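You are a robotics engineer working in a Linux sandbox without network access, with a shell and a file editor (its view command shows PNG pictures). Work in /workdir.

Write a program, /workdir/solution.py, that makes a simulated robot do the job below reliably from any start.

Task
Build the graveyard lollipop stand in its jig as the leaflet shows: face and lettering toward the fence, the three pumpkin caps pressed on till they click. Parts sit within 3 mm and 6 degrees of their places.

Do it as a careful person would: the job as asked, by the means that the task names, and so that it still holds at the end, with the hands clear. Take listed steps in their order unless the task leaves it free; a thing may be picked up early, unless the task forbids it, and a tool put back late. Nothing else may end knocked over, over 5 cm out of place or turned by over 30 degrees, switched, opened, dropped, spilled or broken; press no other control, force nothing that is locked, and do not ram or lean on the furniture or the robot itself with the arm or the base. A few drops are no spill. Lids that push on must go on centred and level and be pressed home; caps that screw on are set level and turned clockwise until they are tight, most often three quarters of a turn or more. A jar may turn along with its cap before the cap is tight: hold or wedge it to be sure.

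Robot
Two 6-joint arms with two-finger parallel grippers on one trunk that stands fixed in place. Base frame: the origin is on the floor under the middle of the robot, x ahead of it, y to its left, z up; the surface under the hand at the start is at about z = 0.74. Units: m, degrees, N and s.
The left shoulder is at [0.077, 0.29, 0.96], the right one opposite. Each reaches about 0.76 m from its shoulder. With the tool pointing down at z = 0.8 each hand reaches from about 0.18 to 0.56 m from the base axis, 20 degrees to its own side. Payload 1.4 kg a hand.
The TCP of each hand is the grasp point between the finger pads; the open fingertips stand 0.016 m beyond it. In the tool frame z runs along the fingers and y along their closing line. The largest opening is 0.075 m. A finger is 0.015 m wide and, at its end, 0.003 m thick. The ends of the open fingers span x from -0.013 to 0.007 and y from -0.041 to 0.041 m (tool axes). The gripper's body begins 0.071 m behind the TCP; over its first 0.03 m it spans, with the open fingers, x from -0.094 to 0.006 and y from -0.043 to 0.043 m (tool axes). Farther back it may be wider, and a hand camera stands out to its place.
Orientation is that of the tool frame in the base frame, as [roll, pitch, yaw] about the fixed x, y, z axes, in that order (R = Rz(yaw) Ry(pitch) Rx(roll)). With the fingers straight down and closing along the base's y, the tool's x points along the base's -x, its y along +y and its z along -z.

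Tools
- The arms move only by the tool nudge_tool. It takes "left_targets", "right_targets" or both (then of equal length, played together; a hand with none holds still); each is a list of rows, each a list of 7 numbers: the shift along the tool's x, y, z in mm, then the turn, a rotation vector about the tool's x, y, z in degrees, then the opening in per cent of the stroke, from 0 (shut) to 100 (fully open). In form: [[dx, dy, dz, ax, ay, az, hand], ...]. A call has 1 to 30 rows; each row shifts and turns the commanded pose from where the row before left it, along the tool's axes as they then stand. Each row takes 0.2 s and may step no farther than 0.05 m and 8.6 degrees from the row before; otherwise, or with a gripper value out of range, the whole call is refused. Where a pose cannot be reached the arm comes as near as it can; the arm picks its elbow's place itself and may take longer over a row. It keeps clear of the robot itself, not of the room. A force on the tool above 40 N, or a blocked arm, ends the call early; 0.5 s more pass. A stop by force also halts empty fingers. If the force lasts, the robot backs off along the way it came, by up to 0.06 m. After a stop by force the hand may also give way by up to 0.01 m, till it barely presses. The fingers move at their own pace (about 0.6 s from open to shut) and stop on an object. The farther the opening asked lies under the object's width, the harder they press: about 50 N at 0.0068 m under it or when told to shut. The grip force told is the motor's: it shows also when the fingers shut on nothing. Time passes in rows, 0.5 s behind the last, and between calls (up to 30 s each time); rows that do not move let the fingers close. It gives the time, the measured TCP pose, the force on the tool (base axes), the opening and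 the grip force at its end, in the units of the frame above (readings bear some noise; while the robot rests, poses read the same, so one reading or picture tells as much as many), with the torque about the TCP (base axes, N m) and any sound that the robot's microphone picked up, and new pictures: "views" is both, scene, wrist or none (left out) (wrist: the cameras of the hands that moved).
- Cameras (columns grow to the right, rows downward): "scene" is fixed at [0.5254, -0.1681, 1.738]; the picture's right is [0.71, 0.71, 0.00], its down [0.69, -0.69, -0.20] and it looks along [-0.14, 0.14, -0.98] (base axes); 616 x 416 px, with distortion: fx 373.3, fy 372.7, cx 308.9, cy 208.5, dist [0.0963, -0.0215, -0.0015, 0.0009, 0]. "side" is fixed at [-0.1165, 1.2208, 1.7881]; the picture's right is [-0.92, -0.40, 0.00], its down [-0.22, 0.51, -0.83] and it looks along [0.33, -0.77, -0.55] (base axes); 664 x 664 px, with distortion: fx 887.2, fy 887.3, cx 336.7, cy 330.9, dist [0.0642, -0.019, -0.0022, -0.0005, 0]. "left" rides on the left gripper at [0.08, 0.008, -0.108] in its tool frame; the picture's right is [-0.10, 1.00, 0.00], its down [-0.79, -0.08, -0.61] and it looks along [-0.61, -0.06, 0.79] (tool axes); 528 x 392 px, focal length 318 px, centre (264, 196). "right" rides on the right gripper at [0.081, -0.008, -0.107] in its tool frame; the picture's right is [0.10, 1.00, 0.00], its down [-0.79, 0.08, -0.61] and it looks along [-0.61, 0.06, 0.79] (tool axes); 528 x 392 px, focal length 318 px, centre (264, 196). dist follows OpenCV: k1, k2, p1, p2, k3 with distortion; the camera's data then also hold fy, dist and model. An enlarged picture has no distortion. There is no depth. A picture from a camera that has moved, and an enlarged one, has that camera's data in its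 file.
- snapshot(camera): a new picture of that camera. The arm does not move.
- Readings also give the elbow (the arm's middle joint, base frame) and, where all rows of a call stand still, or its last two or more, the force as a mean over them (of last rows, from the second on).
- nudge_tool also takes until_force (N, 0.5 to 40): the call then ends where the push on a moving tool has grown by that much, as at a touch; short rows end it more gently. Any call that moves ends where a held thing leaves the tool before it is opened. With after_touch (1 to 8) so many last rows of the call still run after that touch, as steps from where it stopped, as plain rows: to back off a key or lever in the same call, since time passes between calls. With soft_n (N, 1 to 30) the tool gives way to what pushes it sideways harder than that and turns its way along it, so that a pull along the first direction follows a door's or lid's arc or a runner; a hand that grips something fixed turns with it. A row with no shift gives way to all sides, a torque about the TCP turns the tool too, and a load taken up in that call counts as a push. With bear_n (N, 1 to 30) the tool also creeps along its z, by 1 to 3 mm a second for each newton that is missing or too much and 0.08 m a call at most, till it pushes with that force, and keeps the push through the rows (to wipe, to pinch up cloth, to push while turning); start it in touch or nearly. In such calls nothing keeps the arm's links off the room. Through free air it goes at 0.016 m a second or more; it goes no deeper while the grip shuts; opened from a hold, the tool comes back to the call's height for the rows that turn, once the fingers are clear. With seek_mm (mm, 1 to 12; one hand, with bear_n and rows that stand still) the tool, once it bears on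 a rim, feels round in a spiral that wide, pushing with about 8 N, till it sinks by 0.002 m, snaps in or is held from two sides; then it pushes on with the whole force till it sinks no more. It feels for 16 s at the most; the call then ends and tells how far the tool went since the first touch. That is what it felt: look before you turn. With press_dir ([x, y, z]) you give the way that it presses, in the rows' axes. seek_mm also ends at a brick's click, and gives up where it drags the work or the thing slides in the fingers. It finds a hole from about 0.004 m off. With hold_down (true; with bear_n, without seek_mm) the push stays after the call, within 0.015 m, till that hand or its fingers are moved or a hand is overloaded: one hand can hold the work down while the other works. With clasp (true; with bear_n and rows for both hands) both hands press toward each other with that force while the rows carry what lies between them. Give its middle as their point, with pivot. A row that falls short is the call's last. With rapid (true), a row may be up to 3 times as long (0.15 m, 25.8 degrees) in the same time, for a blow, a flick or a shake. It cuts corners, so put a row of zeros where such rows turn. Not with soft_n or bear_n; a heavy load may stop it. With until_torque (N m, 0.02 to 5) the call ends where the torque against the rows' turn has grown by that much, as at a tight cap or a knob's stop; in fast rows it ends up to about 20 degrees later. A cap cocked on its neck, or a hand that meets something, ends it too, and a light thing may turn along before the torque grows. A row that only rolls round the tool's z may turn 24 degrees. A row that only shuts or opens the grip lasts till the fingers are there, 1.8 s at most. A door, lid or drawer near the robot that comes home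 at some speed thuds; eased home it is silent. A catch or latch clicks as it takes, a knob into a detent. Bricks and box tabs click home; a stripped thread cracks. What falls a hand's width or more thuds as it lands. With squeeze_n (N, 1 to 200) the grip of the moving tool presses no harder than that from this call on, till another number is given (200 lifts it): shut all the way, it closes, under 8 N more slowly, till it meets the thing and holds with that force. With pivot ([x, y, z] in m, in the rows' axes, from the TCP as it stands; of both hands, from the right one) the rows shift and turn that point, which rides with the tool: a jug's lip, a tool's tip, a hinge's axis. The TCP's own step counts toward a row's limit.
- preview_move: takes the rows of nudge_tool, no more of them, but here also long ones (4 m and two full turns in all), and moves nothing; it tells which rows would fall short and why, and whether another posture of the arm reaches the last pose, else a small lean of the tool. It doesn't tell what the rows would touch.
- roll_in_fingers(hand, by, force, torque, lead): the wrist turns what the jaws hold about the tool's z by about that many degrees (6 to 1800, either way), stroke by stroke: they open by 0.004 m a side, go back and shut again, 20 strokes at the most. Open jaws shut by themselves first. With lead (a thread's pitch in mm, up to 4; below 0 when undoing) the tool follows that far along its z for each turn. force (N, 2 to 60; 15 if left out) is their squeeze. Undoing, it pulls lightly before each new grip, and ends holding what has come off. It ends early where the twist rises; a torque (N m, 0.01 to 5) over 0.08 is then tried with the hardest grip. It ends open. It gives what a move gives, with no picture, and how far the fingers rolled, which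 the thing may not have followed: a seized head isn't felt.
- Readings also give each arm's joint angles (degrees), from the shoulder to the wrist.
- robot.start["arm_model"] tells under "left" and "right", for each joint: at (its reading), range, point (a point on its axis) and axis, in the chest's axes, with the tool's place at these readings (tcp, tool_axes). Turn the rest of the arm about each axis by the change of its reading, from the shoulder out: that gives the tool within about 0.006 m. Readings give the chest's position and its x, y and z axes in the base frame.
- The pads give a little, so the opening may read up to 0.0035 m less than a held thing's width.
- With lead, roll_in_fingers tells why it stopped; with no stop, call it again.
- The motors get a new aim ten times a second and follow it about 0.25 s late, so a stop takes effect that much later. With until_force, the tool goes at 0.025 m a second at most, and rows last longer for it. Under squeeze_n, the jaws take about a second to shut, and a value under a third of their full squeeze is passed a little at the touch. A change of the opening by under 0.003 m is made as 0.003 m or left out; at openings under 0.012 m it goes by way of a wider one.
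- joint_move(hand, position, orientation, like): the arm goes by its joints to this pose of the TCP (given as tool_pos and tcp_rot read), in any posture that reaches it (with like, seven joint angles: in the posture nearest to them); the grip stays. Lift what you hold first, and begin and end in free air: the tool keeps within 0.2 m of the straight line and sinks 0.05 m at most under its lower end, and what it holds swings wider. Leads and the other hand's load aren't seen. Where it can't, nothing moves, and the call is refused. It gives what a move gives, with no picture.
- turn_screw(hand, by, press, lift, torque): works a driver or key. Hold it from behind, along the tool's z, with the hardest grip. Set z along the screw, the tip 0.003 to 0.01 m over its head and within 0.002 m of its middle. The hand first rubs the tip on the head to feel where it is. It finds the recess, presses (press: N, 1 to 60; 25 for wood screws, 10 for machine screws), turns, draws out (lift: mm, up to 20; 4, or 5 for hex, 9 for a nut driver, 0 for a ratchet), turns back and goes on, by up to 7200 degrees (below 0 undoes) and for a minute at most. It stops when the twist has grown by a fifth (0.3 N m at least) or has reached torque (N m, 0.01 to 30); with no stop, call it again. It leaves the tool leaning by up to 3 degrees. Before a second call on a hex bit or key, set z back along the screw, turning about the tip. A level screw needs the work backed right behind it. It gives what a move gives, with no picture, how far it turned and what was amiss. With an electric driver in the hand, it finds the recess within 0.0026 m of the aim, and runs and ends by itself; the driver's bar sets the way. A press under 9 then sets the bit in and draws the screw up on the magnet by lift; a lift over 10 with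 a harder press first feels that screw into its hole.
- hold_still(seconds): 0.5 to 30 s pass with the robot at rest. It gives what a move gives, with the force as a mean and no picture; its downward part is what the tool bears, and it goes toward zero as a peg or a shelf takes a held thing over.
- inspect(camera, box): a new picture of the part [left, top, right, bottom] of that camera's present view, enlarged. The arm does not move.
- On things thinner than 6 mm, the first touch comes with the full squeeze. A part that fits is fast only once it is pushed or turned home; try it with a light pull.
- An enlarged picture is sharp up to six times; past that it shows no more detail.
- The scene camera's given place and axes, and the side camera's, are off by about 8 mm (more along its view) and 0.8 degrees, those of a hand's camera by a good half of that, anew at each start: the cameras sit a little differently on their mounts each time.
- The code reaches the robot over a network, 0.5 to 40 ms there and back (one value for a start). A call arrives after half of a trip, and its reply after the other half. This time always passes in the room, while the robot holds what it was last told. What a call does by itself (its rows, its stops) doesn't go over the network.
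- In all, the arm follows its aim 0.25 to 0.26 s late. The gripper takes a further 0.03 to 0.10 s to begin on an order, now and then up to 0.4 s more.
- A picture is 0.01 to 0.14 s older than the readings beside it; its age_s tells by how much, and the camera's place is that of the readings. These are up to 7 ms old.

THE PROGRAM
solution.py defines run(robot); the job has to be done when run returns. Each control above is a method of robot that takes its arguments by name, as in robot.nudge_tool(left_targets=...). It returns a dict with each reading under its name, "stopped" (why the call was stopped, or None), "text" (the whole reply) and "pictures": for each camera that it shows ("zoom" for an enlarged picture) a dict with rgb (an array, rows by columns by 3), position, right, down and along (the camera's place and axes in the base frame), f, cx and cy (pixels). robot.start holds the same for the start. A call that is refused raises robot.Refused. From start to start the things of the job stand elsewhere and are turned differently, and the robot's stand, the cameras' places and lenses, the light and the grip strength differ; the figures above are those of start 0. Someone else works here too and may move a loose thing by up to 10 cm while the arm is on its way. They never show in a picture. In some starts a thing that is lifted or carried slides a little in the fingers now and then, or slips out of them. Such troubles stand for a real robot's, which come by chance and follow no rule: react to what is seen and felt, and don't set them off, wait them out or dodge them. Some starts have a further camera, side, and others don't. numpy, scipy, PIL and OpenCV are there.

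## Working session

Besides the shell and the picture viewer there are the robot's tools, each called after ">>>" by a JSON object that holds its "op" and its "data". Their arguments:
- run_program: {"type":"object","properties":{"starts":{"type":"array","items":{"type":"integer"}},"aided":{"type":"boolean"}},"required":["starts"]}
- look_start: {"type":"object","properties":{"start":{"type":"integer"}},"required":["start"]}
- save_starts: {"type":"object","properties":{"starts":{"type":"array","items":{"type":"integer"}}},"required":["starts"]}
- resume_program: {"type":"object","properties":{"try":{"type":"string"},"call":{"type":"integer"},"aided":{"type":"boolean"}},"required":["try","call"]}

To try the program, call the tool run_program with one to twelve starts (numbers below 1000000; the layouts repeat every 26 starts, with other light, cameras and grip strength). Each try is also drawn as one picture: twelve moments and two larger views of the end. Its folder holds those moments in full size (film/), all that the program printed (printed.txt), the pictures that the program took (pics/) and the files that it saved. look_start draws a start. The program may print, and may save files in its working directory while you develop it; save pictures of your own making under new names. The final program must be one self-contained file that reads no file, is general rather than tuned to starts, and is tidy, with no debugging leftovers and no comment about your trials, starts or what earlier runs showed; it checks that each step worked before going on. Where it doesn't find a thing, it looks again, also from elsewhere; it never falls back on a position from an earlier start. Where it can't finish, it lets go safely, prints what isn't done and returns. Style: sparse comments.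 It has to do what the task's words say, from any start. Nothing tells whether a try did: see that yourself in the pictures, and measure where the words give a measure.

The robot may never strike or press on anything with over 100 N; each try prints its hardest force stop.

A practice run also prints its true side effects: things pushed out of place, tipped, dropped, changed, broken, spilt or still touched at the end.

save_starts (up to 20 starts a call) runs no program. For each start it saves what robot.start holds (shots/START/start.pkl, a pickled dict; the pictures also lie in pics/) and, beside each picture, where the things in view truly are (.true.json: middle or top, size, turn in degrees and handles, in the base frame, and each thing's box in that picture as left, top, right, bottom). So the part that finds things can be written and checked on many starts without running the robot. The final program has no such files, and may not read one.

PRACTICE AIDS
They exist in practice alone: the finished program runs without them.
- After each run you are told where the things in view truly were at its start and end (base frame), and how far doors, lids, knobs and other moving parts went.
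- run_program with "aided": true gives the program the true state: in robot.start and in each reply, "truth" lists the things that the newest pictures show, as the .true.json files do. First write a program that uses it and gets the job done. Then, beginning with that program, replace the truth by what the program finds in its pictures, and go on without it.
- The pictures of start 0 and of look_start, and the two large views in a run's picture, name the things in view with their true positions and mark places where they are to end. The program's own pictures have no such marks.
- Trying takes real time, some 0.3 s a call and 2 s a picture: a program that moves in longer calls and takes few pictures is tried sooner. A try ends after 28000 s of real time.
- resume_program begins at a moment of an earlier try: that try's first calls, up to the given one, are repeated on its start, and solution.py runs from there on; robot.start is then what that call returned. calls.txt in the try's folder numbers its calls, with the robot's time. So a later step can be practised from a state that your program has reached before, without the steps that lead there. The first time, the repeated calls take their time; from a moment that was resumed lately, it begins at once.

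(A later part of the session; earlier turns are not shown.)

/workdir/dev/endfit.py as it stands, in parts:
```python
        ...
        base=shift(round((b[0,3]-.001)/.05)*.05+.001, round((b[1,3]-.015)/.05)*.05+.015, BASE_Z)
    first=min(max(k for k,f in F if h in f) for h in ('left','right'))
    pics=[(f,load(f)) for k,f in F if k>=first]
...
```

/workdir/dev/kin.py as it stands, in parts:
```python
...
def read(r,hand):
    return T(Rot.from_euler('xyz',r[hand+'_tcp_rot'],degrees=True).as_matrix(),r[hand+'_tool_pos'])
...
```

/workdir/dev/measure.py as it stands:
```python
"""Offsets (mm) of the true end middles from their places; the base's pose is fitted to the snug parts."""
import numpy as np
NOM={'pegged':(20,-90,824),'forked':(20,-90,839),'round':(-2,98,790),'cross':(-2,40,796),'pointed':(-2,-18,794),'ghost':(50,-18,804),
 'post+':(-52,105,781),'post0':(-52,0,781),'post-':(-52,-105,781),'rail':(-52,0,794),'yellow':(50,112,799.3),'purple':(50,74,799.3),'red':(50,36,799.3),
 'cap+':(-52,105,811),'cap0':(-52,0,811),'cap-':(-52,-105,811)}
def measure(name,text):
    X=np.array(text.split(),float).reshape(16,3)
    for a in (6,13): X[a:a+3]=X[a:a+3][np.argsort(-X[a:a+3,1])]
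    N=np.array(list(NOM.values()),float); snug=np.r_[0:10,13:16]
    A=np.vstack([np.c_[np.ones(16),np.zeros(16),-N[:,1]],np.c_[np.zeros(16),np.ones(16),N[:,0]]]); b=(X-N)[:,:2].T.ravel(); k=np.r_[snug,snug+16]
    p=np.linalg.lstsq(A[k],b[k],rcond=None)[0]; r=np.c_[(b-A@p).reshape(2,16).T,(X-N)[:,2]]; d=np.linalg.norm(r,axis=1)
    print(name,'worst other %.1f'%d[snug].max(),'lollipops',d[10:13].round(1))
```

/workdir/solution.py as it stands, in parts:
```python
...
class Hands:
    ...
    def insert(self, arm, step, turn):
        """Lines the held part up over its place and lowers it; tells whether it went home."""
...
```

>>> {"op": "run_program", "data": {"starts": [1319,1322,1323,1324,1307,1306]}}

```text
start 1319: the program ran to its end; ended at 4217 s after 2855 calls; force stops 0; side effects: none; picture: runs/061_start1319/film.png
truly, at the start (base frame, m): pegged tree half middle [0.543, -0.321, 0.816], turned -104.0 degrees; forked tree half middle [0.609, -0.337, 0.817], turned -104.0 degrees; round gravestone middle [0.397, -0.326, 0.782], turned -104.0 degrees; cross gravestone middle [0.465, -0.343, 0.788], turned -104.0 degrees; pointed gravestone middle [0.417, -0.248, 0.786], turned -104.0 degrees; plywood ghost middle [0.485, -0.265, 0.796], turned -104.0 degrees; fence post middle [0.349, -0.003, 0.768], turned 9.0 degrees; fence post middle [0.454, 0.084, 0.768], turned -81.0 degrees; fence post middle [0.389, 0.058, 0.768], turned 13.0 degrees; fence rail middle [0.473, -0.065, 0.756], turned -84.0 degrees; yellow ball lollipop middle [0.76, 0.237, 0.748], turned -133.0 degrees; purple ball lollipop middle [0.699, 0.139, 0.748], turned 133.0 degrees; red ball lollipop middle [0.304, 0.096, 0.748], turned -172.0 degrees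; pumpkin cap middle [0.479, 0.274, 0.771], turned -90.0 degrees; pumpkin cap middle [0.544, 0.274, 0.771], turned -90.0 degrees; pumpkin cap middle [0.609, 0.274, 0.771], turned -90.0 degrees
truly, at the end (base frame, m): pegged tree half middle [0.621, -0.125, 0.824], turned -90.0 degrees; forked tree half middle [0.62, -0.125, 0.839], turned 0.0 degrees; round gravestone middle [0.6, 0.063, 0.79], turned -89.0 degrees; cross gravestone middle [0.599, 0.005, 0.796], turned -91.0 degrees; pointed gravestone middle [0.599, -0.053, 0.794], turned -91.0 degrees; plywood ghost middle [0.651, -0.053, 0.804], turned -89.0 degrees; fence post middle [0.549, -0.14, 0.781], turned -61.0 degrees; fence post middle [0.549, 0.07, 0.781], turned -35.0 degrees; fence post middle [0.549, -0.035, 0.781], turned 10.0 degrees; fence rail middle [0.549, -0.035, 0.794], turned -90.0 degrees; yellow ball lollipop middle [0.651, 0.079, 0.799], turned 103.0 degrees; purple ball lollipop middle [0.651, 0.038, 0.799], turned 78.0 degrees; red ball lollipop middle [0.652, -0.001, 0.8], turned 78.0 degrees; pumpkin cap middle [0.549, -0.14, 0.811], turned -156.0 degrees; pumpkin cap middle [0.549, -0.035, 0.811], turned -136.0 degrees; pumpkin cap middle [0.549, 0.07, 0.811], turned 113.0 degrees
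The stand is built.

start 1322: the program ran to its end; ended at 3806 s after 2461 calls; force stops 0; side effects: none; picture: runs/061_start1322/film.png
truly, at the start (base frame, m): pegged tree half middle [0.515, -0.495, 0.816], turned -92.0 degrees; forked tree half middle [0.583, -0.497, 0.817], turned -92.0 degrees; round gravestone middle [0.374, -0.531, 0.782], turned -92.0 degrees; cross gravestone middle [0.444, -0.533, 0.788], turned -92.0 degrees; pointed gravestone middle [0.376, -0.451, 0.786], turned -92.0 degrees; plywood ghost middle [0.446, -0.453, 0.796], turned -92.0 degrees; fence post middle [0.648, -0.227, 0.768], turned 20.0 degrees; fence post middle [0.602, -0.057, 0.768], turned -98.0 degrees; fence post middle [0.605, 0.067, 0.768], turned 103.0 degrees; fence rail middle [0.435, -0.24, 0.756], turned -88.0 degrees; yellow ball lollipop middle [0.328, -0.09, 0.748], turned -160.0 degrees; purple ball lollipop middle [0.342, -0.316, 0.748], turned 53.0 degrees; red ball lollipop middle [0.676, 0.059, 0.748], turned 19.0 degrees; pumpkin cap middle [0.416, 0.088, 0.771], turned -96.0 degrees; pumpkin cap middle [0.481, 0.081, 0.771], turned -96.0 degrees; pumpkin cap middle [0.545, 0.075, 0.771], turned -96.0 degrees
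truly, at the end (base frame, m): pegged tree half middle [0.571, -0.325, 0.824], turned -90.0 degrees; forked tree half middle [0.571, -0.325, 0.839], turned 0.0 degrees; round gravestone middle [0.549, -0.138, 0.79], turned -90.0 degrees; cross gravestone middle [0.549, -0.195, 0.796], turned -90.0 degrees; pointed gravestone middle [0.549, -0.253, 0.794], turned -90.0 degrees; plywood ghost middle [0.601, -0.253, 0.804], turned -90.0 degrees; fence post middle [0.499, -0.341, 0.781], turned 35.0 degrees; fence post middle [0.499, -0.235, 0.781], turned -128.0 degrees; fence post middle [0.499, -0.13, 0.781], turned 43.0 degrees; fence rail middle [0.499, -0.235, 0.794], turned -90.0 degrees; yellow ball lollipop middle [0.603, -0.124, 0.799], turned 77.0 degrees; purple ball lollipop middle [0.598, -0.162, 0.799], turned 79.0 degrees; red ball lollipop middle [0.6, -0.197, 0.799], turned 76.0 degrees; pumpkin cap middle [0.499, -0.341, 0.811], turned -125.0 degrees; pumpkin cap middle [0.499, -0.235, 0.811], turned 69.0 degrees; pumpkin cap middle [0.499, -0.13, 0.811], turned -21.0 degrees
The stand is built.

start 1323: the program ran to its end; ended at 3645 s after 2466 calls; force stops 0; side effects: none; picture: runs/061_start1323/film.png
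truly, at the start (base frame, m): pegged tree half middle [0.527, -0.323, 0.816], turned -94.0 degrees; forked tree half middle [0.595, -0.328, 0.817], turned -94.0 degrees; round gravestone middle [0.385, -0.353, 0.782], turned -94.0 degrees; cross gravestone middle [0.455, -0.358, 0.788], turned -94.0 degrees; pointed gravestone middle [0.391, -0.273, 0.786], turned -94.0 degrees; plywood ghost middle [0.46, -0.278, 0.796], turned -94.0 degrees; fence post middle [0.474, 0.068, 0.768], turned -86.0 degrees; fence post middle [0.614, 0.074, 0.753], turned -23.0 degrees; fence post middle [0.707, 0.063, 0.768], turned -68.0 degrees; fence rail middle [0.48, -0.093, 0.756], turned -95.0 degrees; yellow ball lollipop middle [0.388, 0.111, 0.748], turned 156.0 degrees; purple ball lollipop middle [0.381, 0.066, 0.748], turned 145.0 degrees; red ball lollipop middle [0.369, -0.115, 0.748], turned 115.0 degrees; pumpkin cap middle [0.531, 0.245, 0.771], turned -99.0 degrees; pumpkin cap middle [0.595, 0.235, 0.771], turned -99.0 degrees; pumpkin cap middle [0.659, 0.225, 0.771], turned -99.0 degrees
truly, at the end (base frame, m): pegged tree half middle [0.621, -0.175, 0.824], turned -89.0 degrees; forked tree half middle [0.622, -0.175, 0.839], turned 1.0 degrees; round gravestone middle [0.599, 0.013, 0.79], turned -90.0 degrees; cross gravestone middle [0.599, -0.045, 0.796], turned -90.0 degrees; pointed gravestone middle [0.599, -0.103, 0.794], turned -90.0 degrees; plywood ghost middle [0.651, -0.102, 0.804], turned -90.0 degrees; fence post middle [0.549, -0.19, 0.781], turned -126.0 degrees; fence post middle [0.549, 0.02, 0.781], turned 39.0 degrees; fence post middle [0.549, -0.085, 0.781], turned -105.0 degrees; fence rail middle [0.549, -0.085, 0.794], turned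 -90.0 degrees; yellow ball lollipop middle [0.65, 0.03, 0.799], turned 76.0 degrees; purple ball lollipop middle [0.653, -0.011, 0.799], turned 75.0 degrees; red ball lollipop middle [0.648, -0.049, 0.799], turned 78.0 degrees; pumpkin cap middle [0.549, 0.02, 0.811], turned 113.0 degrees; pumpkin cap middle [0.549, -0.085, 0.811], turned 179.0 degrees; pumpkin cap middle [0.549, -0.19, 0.811], turned 155.0 degrees
The stand is built.

start 1324: the program ran to its end; ended at 4556 s after 3146 calls; force stops 0; side effects: none; picture: runs/061_start1324/film.png
truly, at the start (base frame, m): pegged tree half middle [0.515, -0.322, 0.816], turned -96.0 degrees; forked tree half middle [0.582, -0.329, 0.817], turned -96.0 degrees; round gravestone middle [0.371, -0.348, 0.782], turned -96.0 degrees; cross gravestone middle [0.441, -0.355, 0.788], turned -96.0 degrees; pointed gravestone middle [0.38, -0.268, 0.786], turned -96.0 degrees; plywood ghost middle [0.449, -0.275, 0.796], turned -96.0 degrees; fence post middle [0.654, 0.258, 0.768], turned 64.0 degrees; fence post middle [0.642, 0.298, 0.768], turned 30.0 degrees; fence post middle [0.513, 0.31, 0.768], turned -5.0 degrees; fence rail middle [0.4, -0.048, 0.756], turned -95.0 degrees; yellow ball lollipop middle [0.314, 0.025, 0.748], turned -177.0 degrees; purple ball lollipop middle [0.317, 0.21, 0.748], turned 115.0 degrees; red ball lollipop middle [0.407, 0.1, 0.748], turned -90.0 degrees; pumpkin cap middle [0.429, 0.274, 0.771], turned -90.0 degrees; pumpkin cap middle [0.494, 0.274, 0.771], turned -90.0 degrees; pumpkin cap middle [0.559, 0.274, 0.771], turned -90.0 degrees
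truly, at the end (base frame, m): pegged tree half middle [0.571, -0.124, 0.824], turned 90.0 degrees; forked tree half middle [0.571, -0.124, 0.839], turned 2.0 degrees; round gravestone middle [0.549, 0.063, 0.79], turned -90.0 degrees; cross gravestone middle [0.549, 0.006, 0.796], turned -90.0 degrees; pointed gravestone middle [0.549, -0.053, 0.794], turned -89.0 degrees; plywood ghost middle [0.601, -0.053, 0.804], turned -90.0 degrees; fence post middle [0.499, -0.034, 0.781], turned 13.0 degrees; fence post middle [0.499, -0.14, 0.781], turned -43.0 degrees; fence post middle [0.499, 0.071, 0.781], turned -125.0 degrees; fence rail middle [0.498, -0.034, 0.794], turned -90.0 degrees; yellow ball lollipop middle [0.602, 0.08, 0.799], turned -12.0 degrees; purple ball lollipop middle [0.598, 0.039, 0.799], turned 88.0 degrees; red ball lollipop middle [0.601, 0.001, 0.799], turned 79.0 degrees; pumpkin cap middle [0.499, 0.071, 0.811], turned -15.0 degrees; pumpkin cap middle [0.499, -0.034, 0.811], turned 174.0 degrees; pumpkin cap middle [0.499, -0.14, 0.811], turned -172.0 degrees
The stand is built.

start 1307: the program ran to its end; ended at 4701 s after 2964 calls; force stops 0; side effects: none; picture: runs/061_start1307/film.png
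truly, at the start (base frame, m): pegged tree half middle [0.53, -0.331, 0.816], turned -97.0 degrees; forked tree half middle [0.598, -0.339, 0.817], turned -97.0 degrees; round gravestone middle [0.386, -0.353, 0.782], turned -97.0 degrees; cross gravestone middle [0.456, -0.362, 0.788], turned -97.0 degrees; pointed gravestone middle [0.396, -0.274, 0.786], turned -97.0 degrees; plywood ghost middle [0.465, -0.282, 0.796], turned -97.0 degrees; fence post middle [0.6, 0.181, 0.768], turned 179.0 degrees; fence post middle [0.359, 0.124, 0.768], turned 20.0 degrees; fence post middle [0.689, 0.038, 0.768], turned 138.0 degrees; fence rail middle [0.424, -0.083, 0.756], turned -89.0 degrees; yellow ball lollipop middle [0.621, 0.096, 0.748], turned 116.0 degrees; purple ball lollipop middle [0.66, 0.187, 0.748], turned -64.0 degrees; red ball lollipop middle [0.329, 0.037, 0.748], turned 45.0 degrees; pumpkin cap middle [0.429, 0.224, 0.771], turned -90.0 degrees; pumpkin cap middle [0.494, 0.224, 0.771], turned -90.0 degrees; pumpkin cap middle [0.559, 0.224, 0.771], turned -90.0 degrees
truly, at the end (base frame, m): pegged tree half middle [0.571, -0.175, 0.824], turned -90.0 degrees; forked tree half middle [0.572, -0.175, 0.839], turned 0.0 degrees; round gravestone middle [0.549, 0.013, 0.79], turned -91.0 degrees; cross gravestone middle [0.549, -0.045, 0.796], turned -91.0 degrees; pointed gravestone middle [0.549, -0.102, 0.794], turned -90.0 degrees; plywood ghost middle [0.601, -0.102, 0.804], turned -90.0 degrees; fence post middle [0.499, -0.085, 0.781], turned 134.0 degrees; fence post middle [0.499, -0.19, 0.781], turned -57.0 degrees; fence post middle [0.499, 0.02, 0.781], turned 168.0 degrees; fence rail middle [0.499, -0.085, 0.794], turned -90.0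 degrees; yellow ball lollipop middle [0.601, 0.027, 0.799], turned -12.0 degrees; purple ball lollipop middle [0.601, -0.012, 0.8], turned -16.0 degrees; red ball lollipop middle [0.598, -0.049, 0.799], turned 122.0 degrees; pumpkin cap middle [0.499, -0.19, 0.811], turned -37.0 degrees; pumpkin cap middle [0.499, 0.02, 0.811], turned 100.0 degrees; pumpkin cap middle [0.499, -0.085, 0.811], turned 175.0 degrees
the left arm was stopped: stopped in row 5 (left hand): the held thing left the tool; the commanded pose is now the measured one
the purple does not go in
the cap is not where it seemed to be
The stand is built.

start 1306: the program ran to its end; ended at 4974 s after 3345 calls; force stops 0; side effects: none; picture: runs/061_start1306/film.png
truly, at the start (base frame, m): pegged tree half middle [0.519, -0.308, 0.816], turned -98.0 degrees; forked tree half middle [0.587, -0.318, 0.817], turned -98.0 degrees; round gravestone middle [0.375, -0.329, 0.782], turned -98.0 degrees; cross gravestone middle [0.445, -0.339, 0.788], turned -98.0 degrees; pointed gravestone middle [0.386, -0.25, 0.786], turned -98.0 degrees; plywood ghost middle [0.455, -0.259, 0.796], turned -98.0 degrees; fence post middle [0.606, 0.25, 0.747], turned 84.0 degrees; fence post middle [0.366, 0.03, 0.768], turned 149.0 degrees; fence post middle [0.691, 0.086, 0.768], turned 119.0 degrees; fence rail middle [0.423, -0.035, 0.756], turned -90.0 degrees; yellow ball lollipop middle [0.659, 0.177, 0.748], turned 23.0 degrees; purple ball lollipop middle [0.358, -0.095, 0.748], turned 167.0 degrees; red ball lollipop middle [0.297, 0.093, 0.748], turned 72.0 degrees; pumpkin cap middle [0.4, 0.284, 0.771], turned -92.0 degrees; pumpkin cap middle [0.465, 0.282, 0.771], turned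 -92.0 degrees; pumpkin cap middle [0.53, 0.279, 0.771], turned -92.0 degrees
truly, at the end (base frame, m): pegged tree half middle [0.571, -0.124, 0.824], turned 89.0 degrees; forked tree half middle [0.571, -0.124, 0.839], turned -1.0 degrees; round gravestone middle [0.55, 0.063, 0.79], turned -91.0 degrees; cross gravestone middle [0.55, 0.005, 0.796], turned -90.0 degrees; pointed gravestone middle [0.549, -0.053, 0.794], turned -91.0 degrees; plywood ghost middle [0.601, -0.053, 0.804], turned -90.0 degrees; fence post middle [0.499, 0.071, 0.781], turned 103.0 degrees; fence post middle [0.499, -0.139, 0.781], turned 172.0 degrees; fence post middle [0.499, -0.034, 0.781], turned 124.0 degrees; fence rail middle [0.499, -0.034, 0.794], turned -90.0 degrees; yellow ball lollipop middle [0.604, 0.078, 0.799], turned -46.0 degrees; purple ball lollipop middle [0.602, 0.039, 0.799], turned 105.0 degrees; red ball lollipop middle [0.601, 0.001, 0.799], turned 1.0 degrees; pumpkin cap middle [0.499, 0.071, 0.811], turned 26.0 degrees; pumpkin cap middle [0.499, -0.034, 0.811], turned -124.0 degrees; pumpkin cap middle [0.499, -0.139, 0.811], turned -154.0 degrees
the left arm cannot go on
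The stand is built.
```

```bash
cd /workdir && python3 - <<'E'
import sys
sys.path.insert(0,'dev')
from measure import measure
measure('1319',"621 -125 824 620 -125 839 600 63 790 599 5 796 599 -53 794 651 -53 804 549 -140 781 549 70 781 549 -35 781 549 -35 794 651 79 799 651 38 799 652 -1 800 549 -140 811 549 -35 811 549 70 811")
measure('1322',"571 -325 824 571 -325 839 549 -138 790 549 -195 796 549 -253 794 601 -253 804 499 -341 781 499 -235 781 499 -130 781 499 -235 794 603 -124 799 598 -162 799 600 -197 799 499 -341 811 499 -235 811 499 -130 811")
measure('1323',"621 -175 824 622 -175 839 599 13 790 599 -45 796 599 -103 794 651 -102 804 549 -190 781 549 20 781 549 -85 781 549 -85 794 650 30 799 653 -11 799 648 -49 799 549 20 811 549 -85 811 549 -190 811")
measure('1324',"571 -124 824 571 -124 839 549 63 790 549 6 796 549 -53 794 601 -53 804 499 -34 781 499 -140 781 499 71 781 498 -34 794 602 80 799 598 39 799 601 1 799 499 71 811 499 -34 811 499 -140 811")
measure('1307',"571 -175 824 572 -175 839 549 13 790 549 -45 796 549 -102 794 601 -102 804 499 -85 781 499 -190 781 499 20 781 499 -85 794 601 27 799 601 -12 800 598 -49 799 499 -190 811 499 20 811 499 -85 811")
measure('1306',"571 -124 824 571 -124 839 550 63 790 550 5 796 549 -53 794 601 -53 804 499 71 781 499 -139 781 499 -34 781 499 -34 794 604 78 799 602 39 799 601 1 799 499 71 811 499 -34 811 499 -139 811")
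E
sed -i 's/^BASES={/BASES={1319:(.601,-.035),1322:(.551,-.235),1323:(.601,-.085),1324:(.551,-.035),1307:(.551,-.085),1306:(.551,-.035),/' dev/endfit.py
export OMP_NUM_THREADS=1 OPENBLAS_NUM_THREADS=1
(timeout 500 python3 dev/endfit.py 061_start1319 061_start1322 061_start1323 > /tmp/a.txt 2>&1 & timeout 500 python3 dev/endfit.py 061_start1324 061_start1307 061_start1306 > /tmp/b.txt 2>&1; wait); cat /tmp/a.txt /tmp/b.txt
cmp solution.py dev/final_058.py && echo same; grep -n "open(\|imwrite\|pickle\|truth\|# dev\|trace(" solution.py | head
```

```text
1319 worst other 0.8 lollipops [2.2 0.9 2.2]
1322 worst other 0.8 lollipops [2.2 3.1 2.4]
1323 worst other 0.8 lollipops [2.9 2.1 3. ]
1324 worst other 1.0 lollipops [2.6 3.  0.7]
1307 worst other 0.8 lollipops [0.5 1.5 3. ]
1306 worst other 0.9 lollipops [2.5 0.8 0.6]
1319 [0.71, 0.77] y 2.74mm (-0.3,+2.7,-0.1) 3.8deg s0.75 | p 0.41mm (-0.3,-0.1,-0.3) 0.4deg s0.67 | r 1.07mm (+0.1,-1.0,-0.4) 1.4deg s0.58 | g 0.57mm (-0.3,-0.5,+0.2) 0.5deg s0.73
1322 [0.8, 0.8] y 2.89mm (+2.8,-0.6,+0.6) 3.9deg s0.74 | p 2.79mm (-2.7,-0.2,+0.7) 3.7deg s0.77 | r 2.63mm (-0.5,+2.6,+0.4) 3.6deg s0.71 | g 0.30mm (+0.2,-0.2,-0.0) 0.1deg s0.84
Traceback (most recent call last):
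  File "/workdir/dev/endfit.py", line 42, in <module>
    close=[min(m[2:],key=lambda v:norm(v.project(mid)-v.size/2)) for m in views]
           ~~~^^^^^^^^^^^^^^^^^^^^^^^^^^^^^^^^^^^^^^^^^^^^^^^^^^
ValueError: min() iterable argument is empty
1324 [0.78, 0.77] y 2.73mm (+0.8,+2.6,+0.0) 3.8deg s0.58 | p 2.85mm (-2.8,-0.1,-0.2) 3.9deg s0.85 | r 0.62mm (-0.1,-0.4,-0.5) 0.6deg s0.84 | g 0.61mm (-0.5,-0.2,-0.2) 0.5deg s0.76
1307 [0.78, 0.82] y 0.31mm (+0.1,-0.1,+0.3) 0.2deg s0.86 | p 1.79mm (-0.3,-1.7,+0.4) 2.4deg s0.81 | r 2.72mm (-2.7,+0.1,+0.4) 3.7deg s0.75 | g 0.59mm (-0.1,+0.2,-0.5) 0.1deg s0.76
1306 [0.8, 0.75] y 2.57mm (+2.4,+0.9,+0.2) 3.5deg s0.77 | p 0.29mm (-0.0,+0.0,+0.3) 0.0deg s0.68 | r 0.23mm (-0.0,+0.0,+0.2) 0.1deg s0.62 | g 0.66mm (-0.6,+0.3,+0.1) 0.7deg s0.68
same
641:    blurs = [b for b in (12, 6, 3) if b < 0.8 * np.sqrt(np.trace(seen))] + [1.5]
```

View /workdir/runs/061_start1307/film.png

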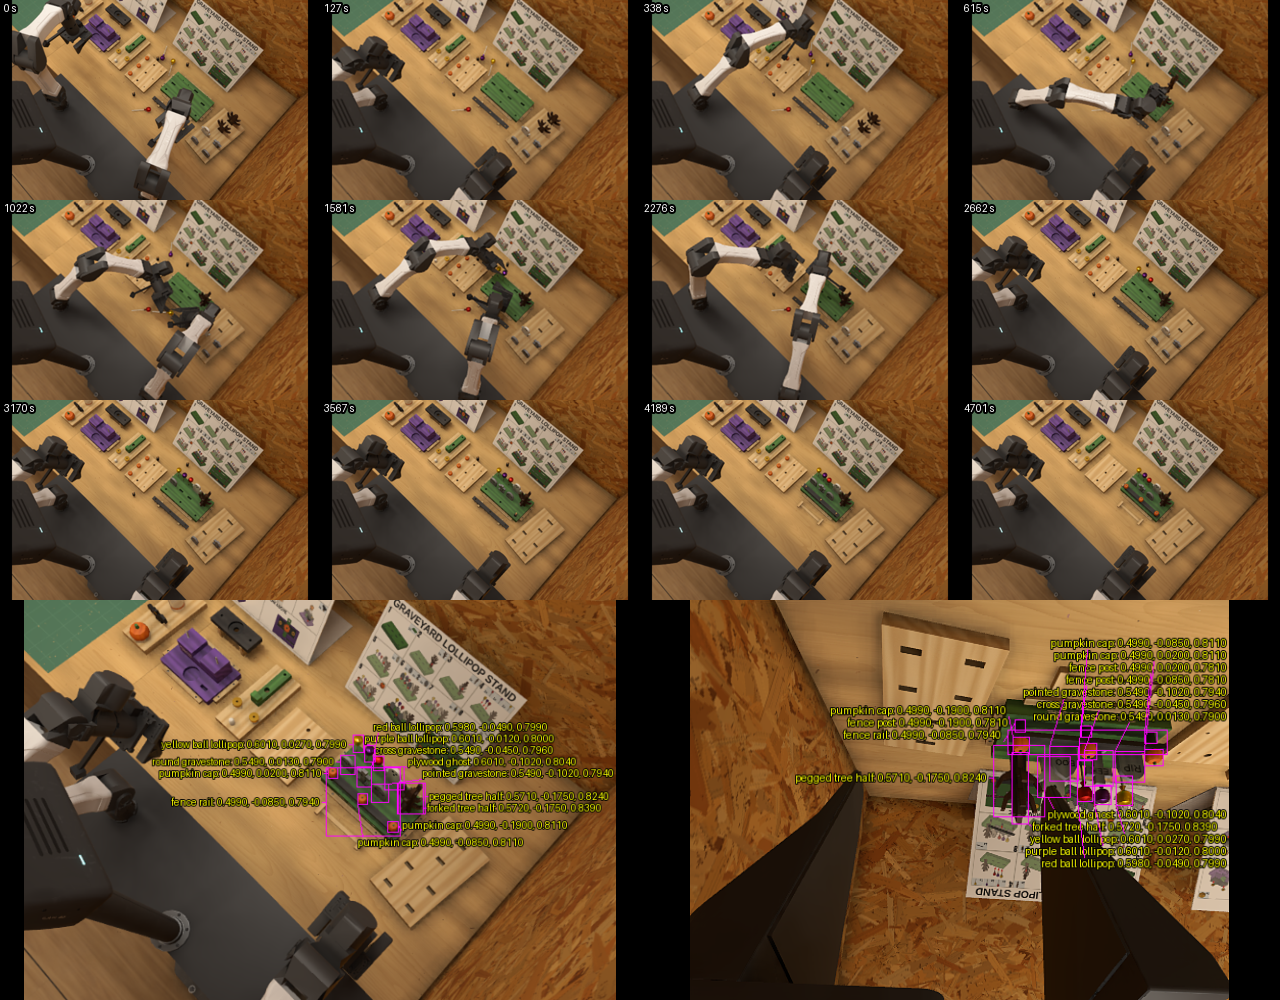

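```bash
cd /workdir && ls runs/061_start1323/pics | sort -n | grep png | tail -40 | tr '\n' ' '; echo; python3 - <<'E'
s=open('dev/endfit.py').read()
s=s.replace("    first=min(","    end=max(i for i in range(12,len(F)) if all('zoom' in f for k,f in F[i-11:i+1])); F=F[:end+1]\n    first=min(")
open('dev/endfit.py','w').write(s)
E
python3 dev/endfit.py 061_start1323; cmp solution.py runs/061_start1323/solution.py && echo same; rm -rf __pycache__
```

```text
2458_left.png 2459_zoom.png 2461_right.png 2462_zoom.png 2463_zoom.png 2464_zoom.png 2465_zoom.png 2466_zoom.png 2467_zoom.png 2468_zoom.png 2469_zoom.png 2470_zoom.png 2471_zoom.png 2472_zoom.png 2473_zoom.png 2474_zoom.png 2475_zoom.png 2476_zoom.png 2477_zoom.png 2478_zoom.png 2479_zoom.png 2480_zoom.png 2481_zoom.png 2482_zoom.png 2483_zoom.png 2484_zoom.png 2485_zoom.png 2486_zoom.png 2490_right.png 2491_zoom.png 2498_right.png 2499_zoom.png 2503_right.png 2504_zoom.png 2510_right.png 2511_zoom.png 2517_right.png 2518_zoom.png 2522_right.png 2523_zoom.png 
1323 [0.74, 0.7] y 2.32mm (-0.3,+2.3,+0.5) 3.1deg s0.70 | p 2.99mm (+2.8,-1.0,+0.4) 4.1deg s0.85 | r 2.70mm (-2.6,-0.1,+0.6) 3.6deg s0.81 | g 0.46mm (-0.2,-0.0,-0.4) 0.1deg s0.76
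same
```

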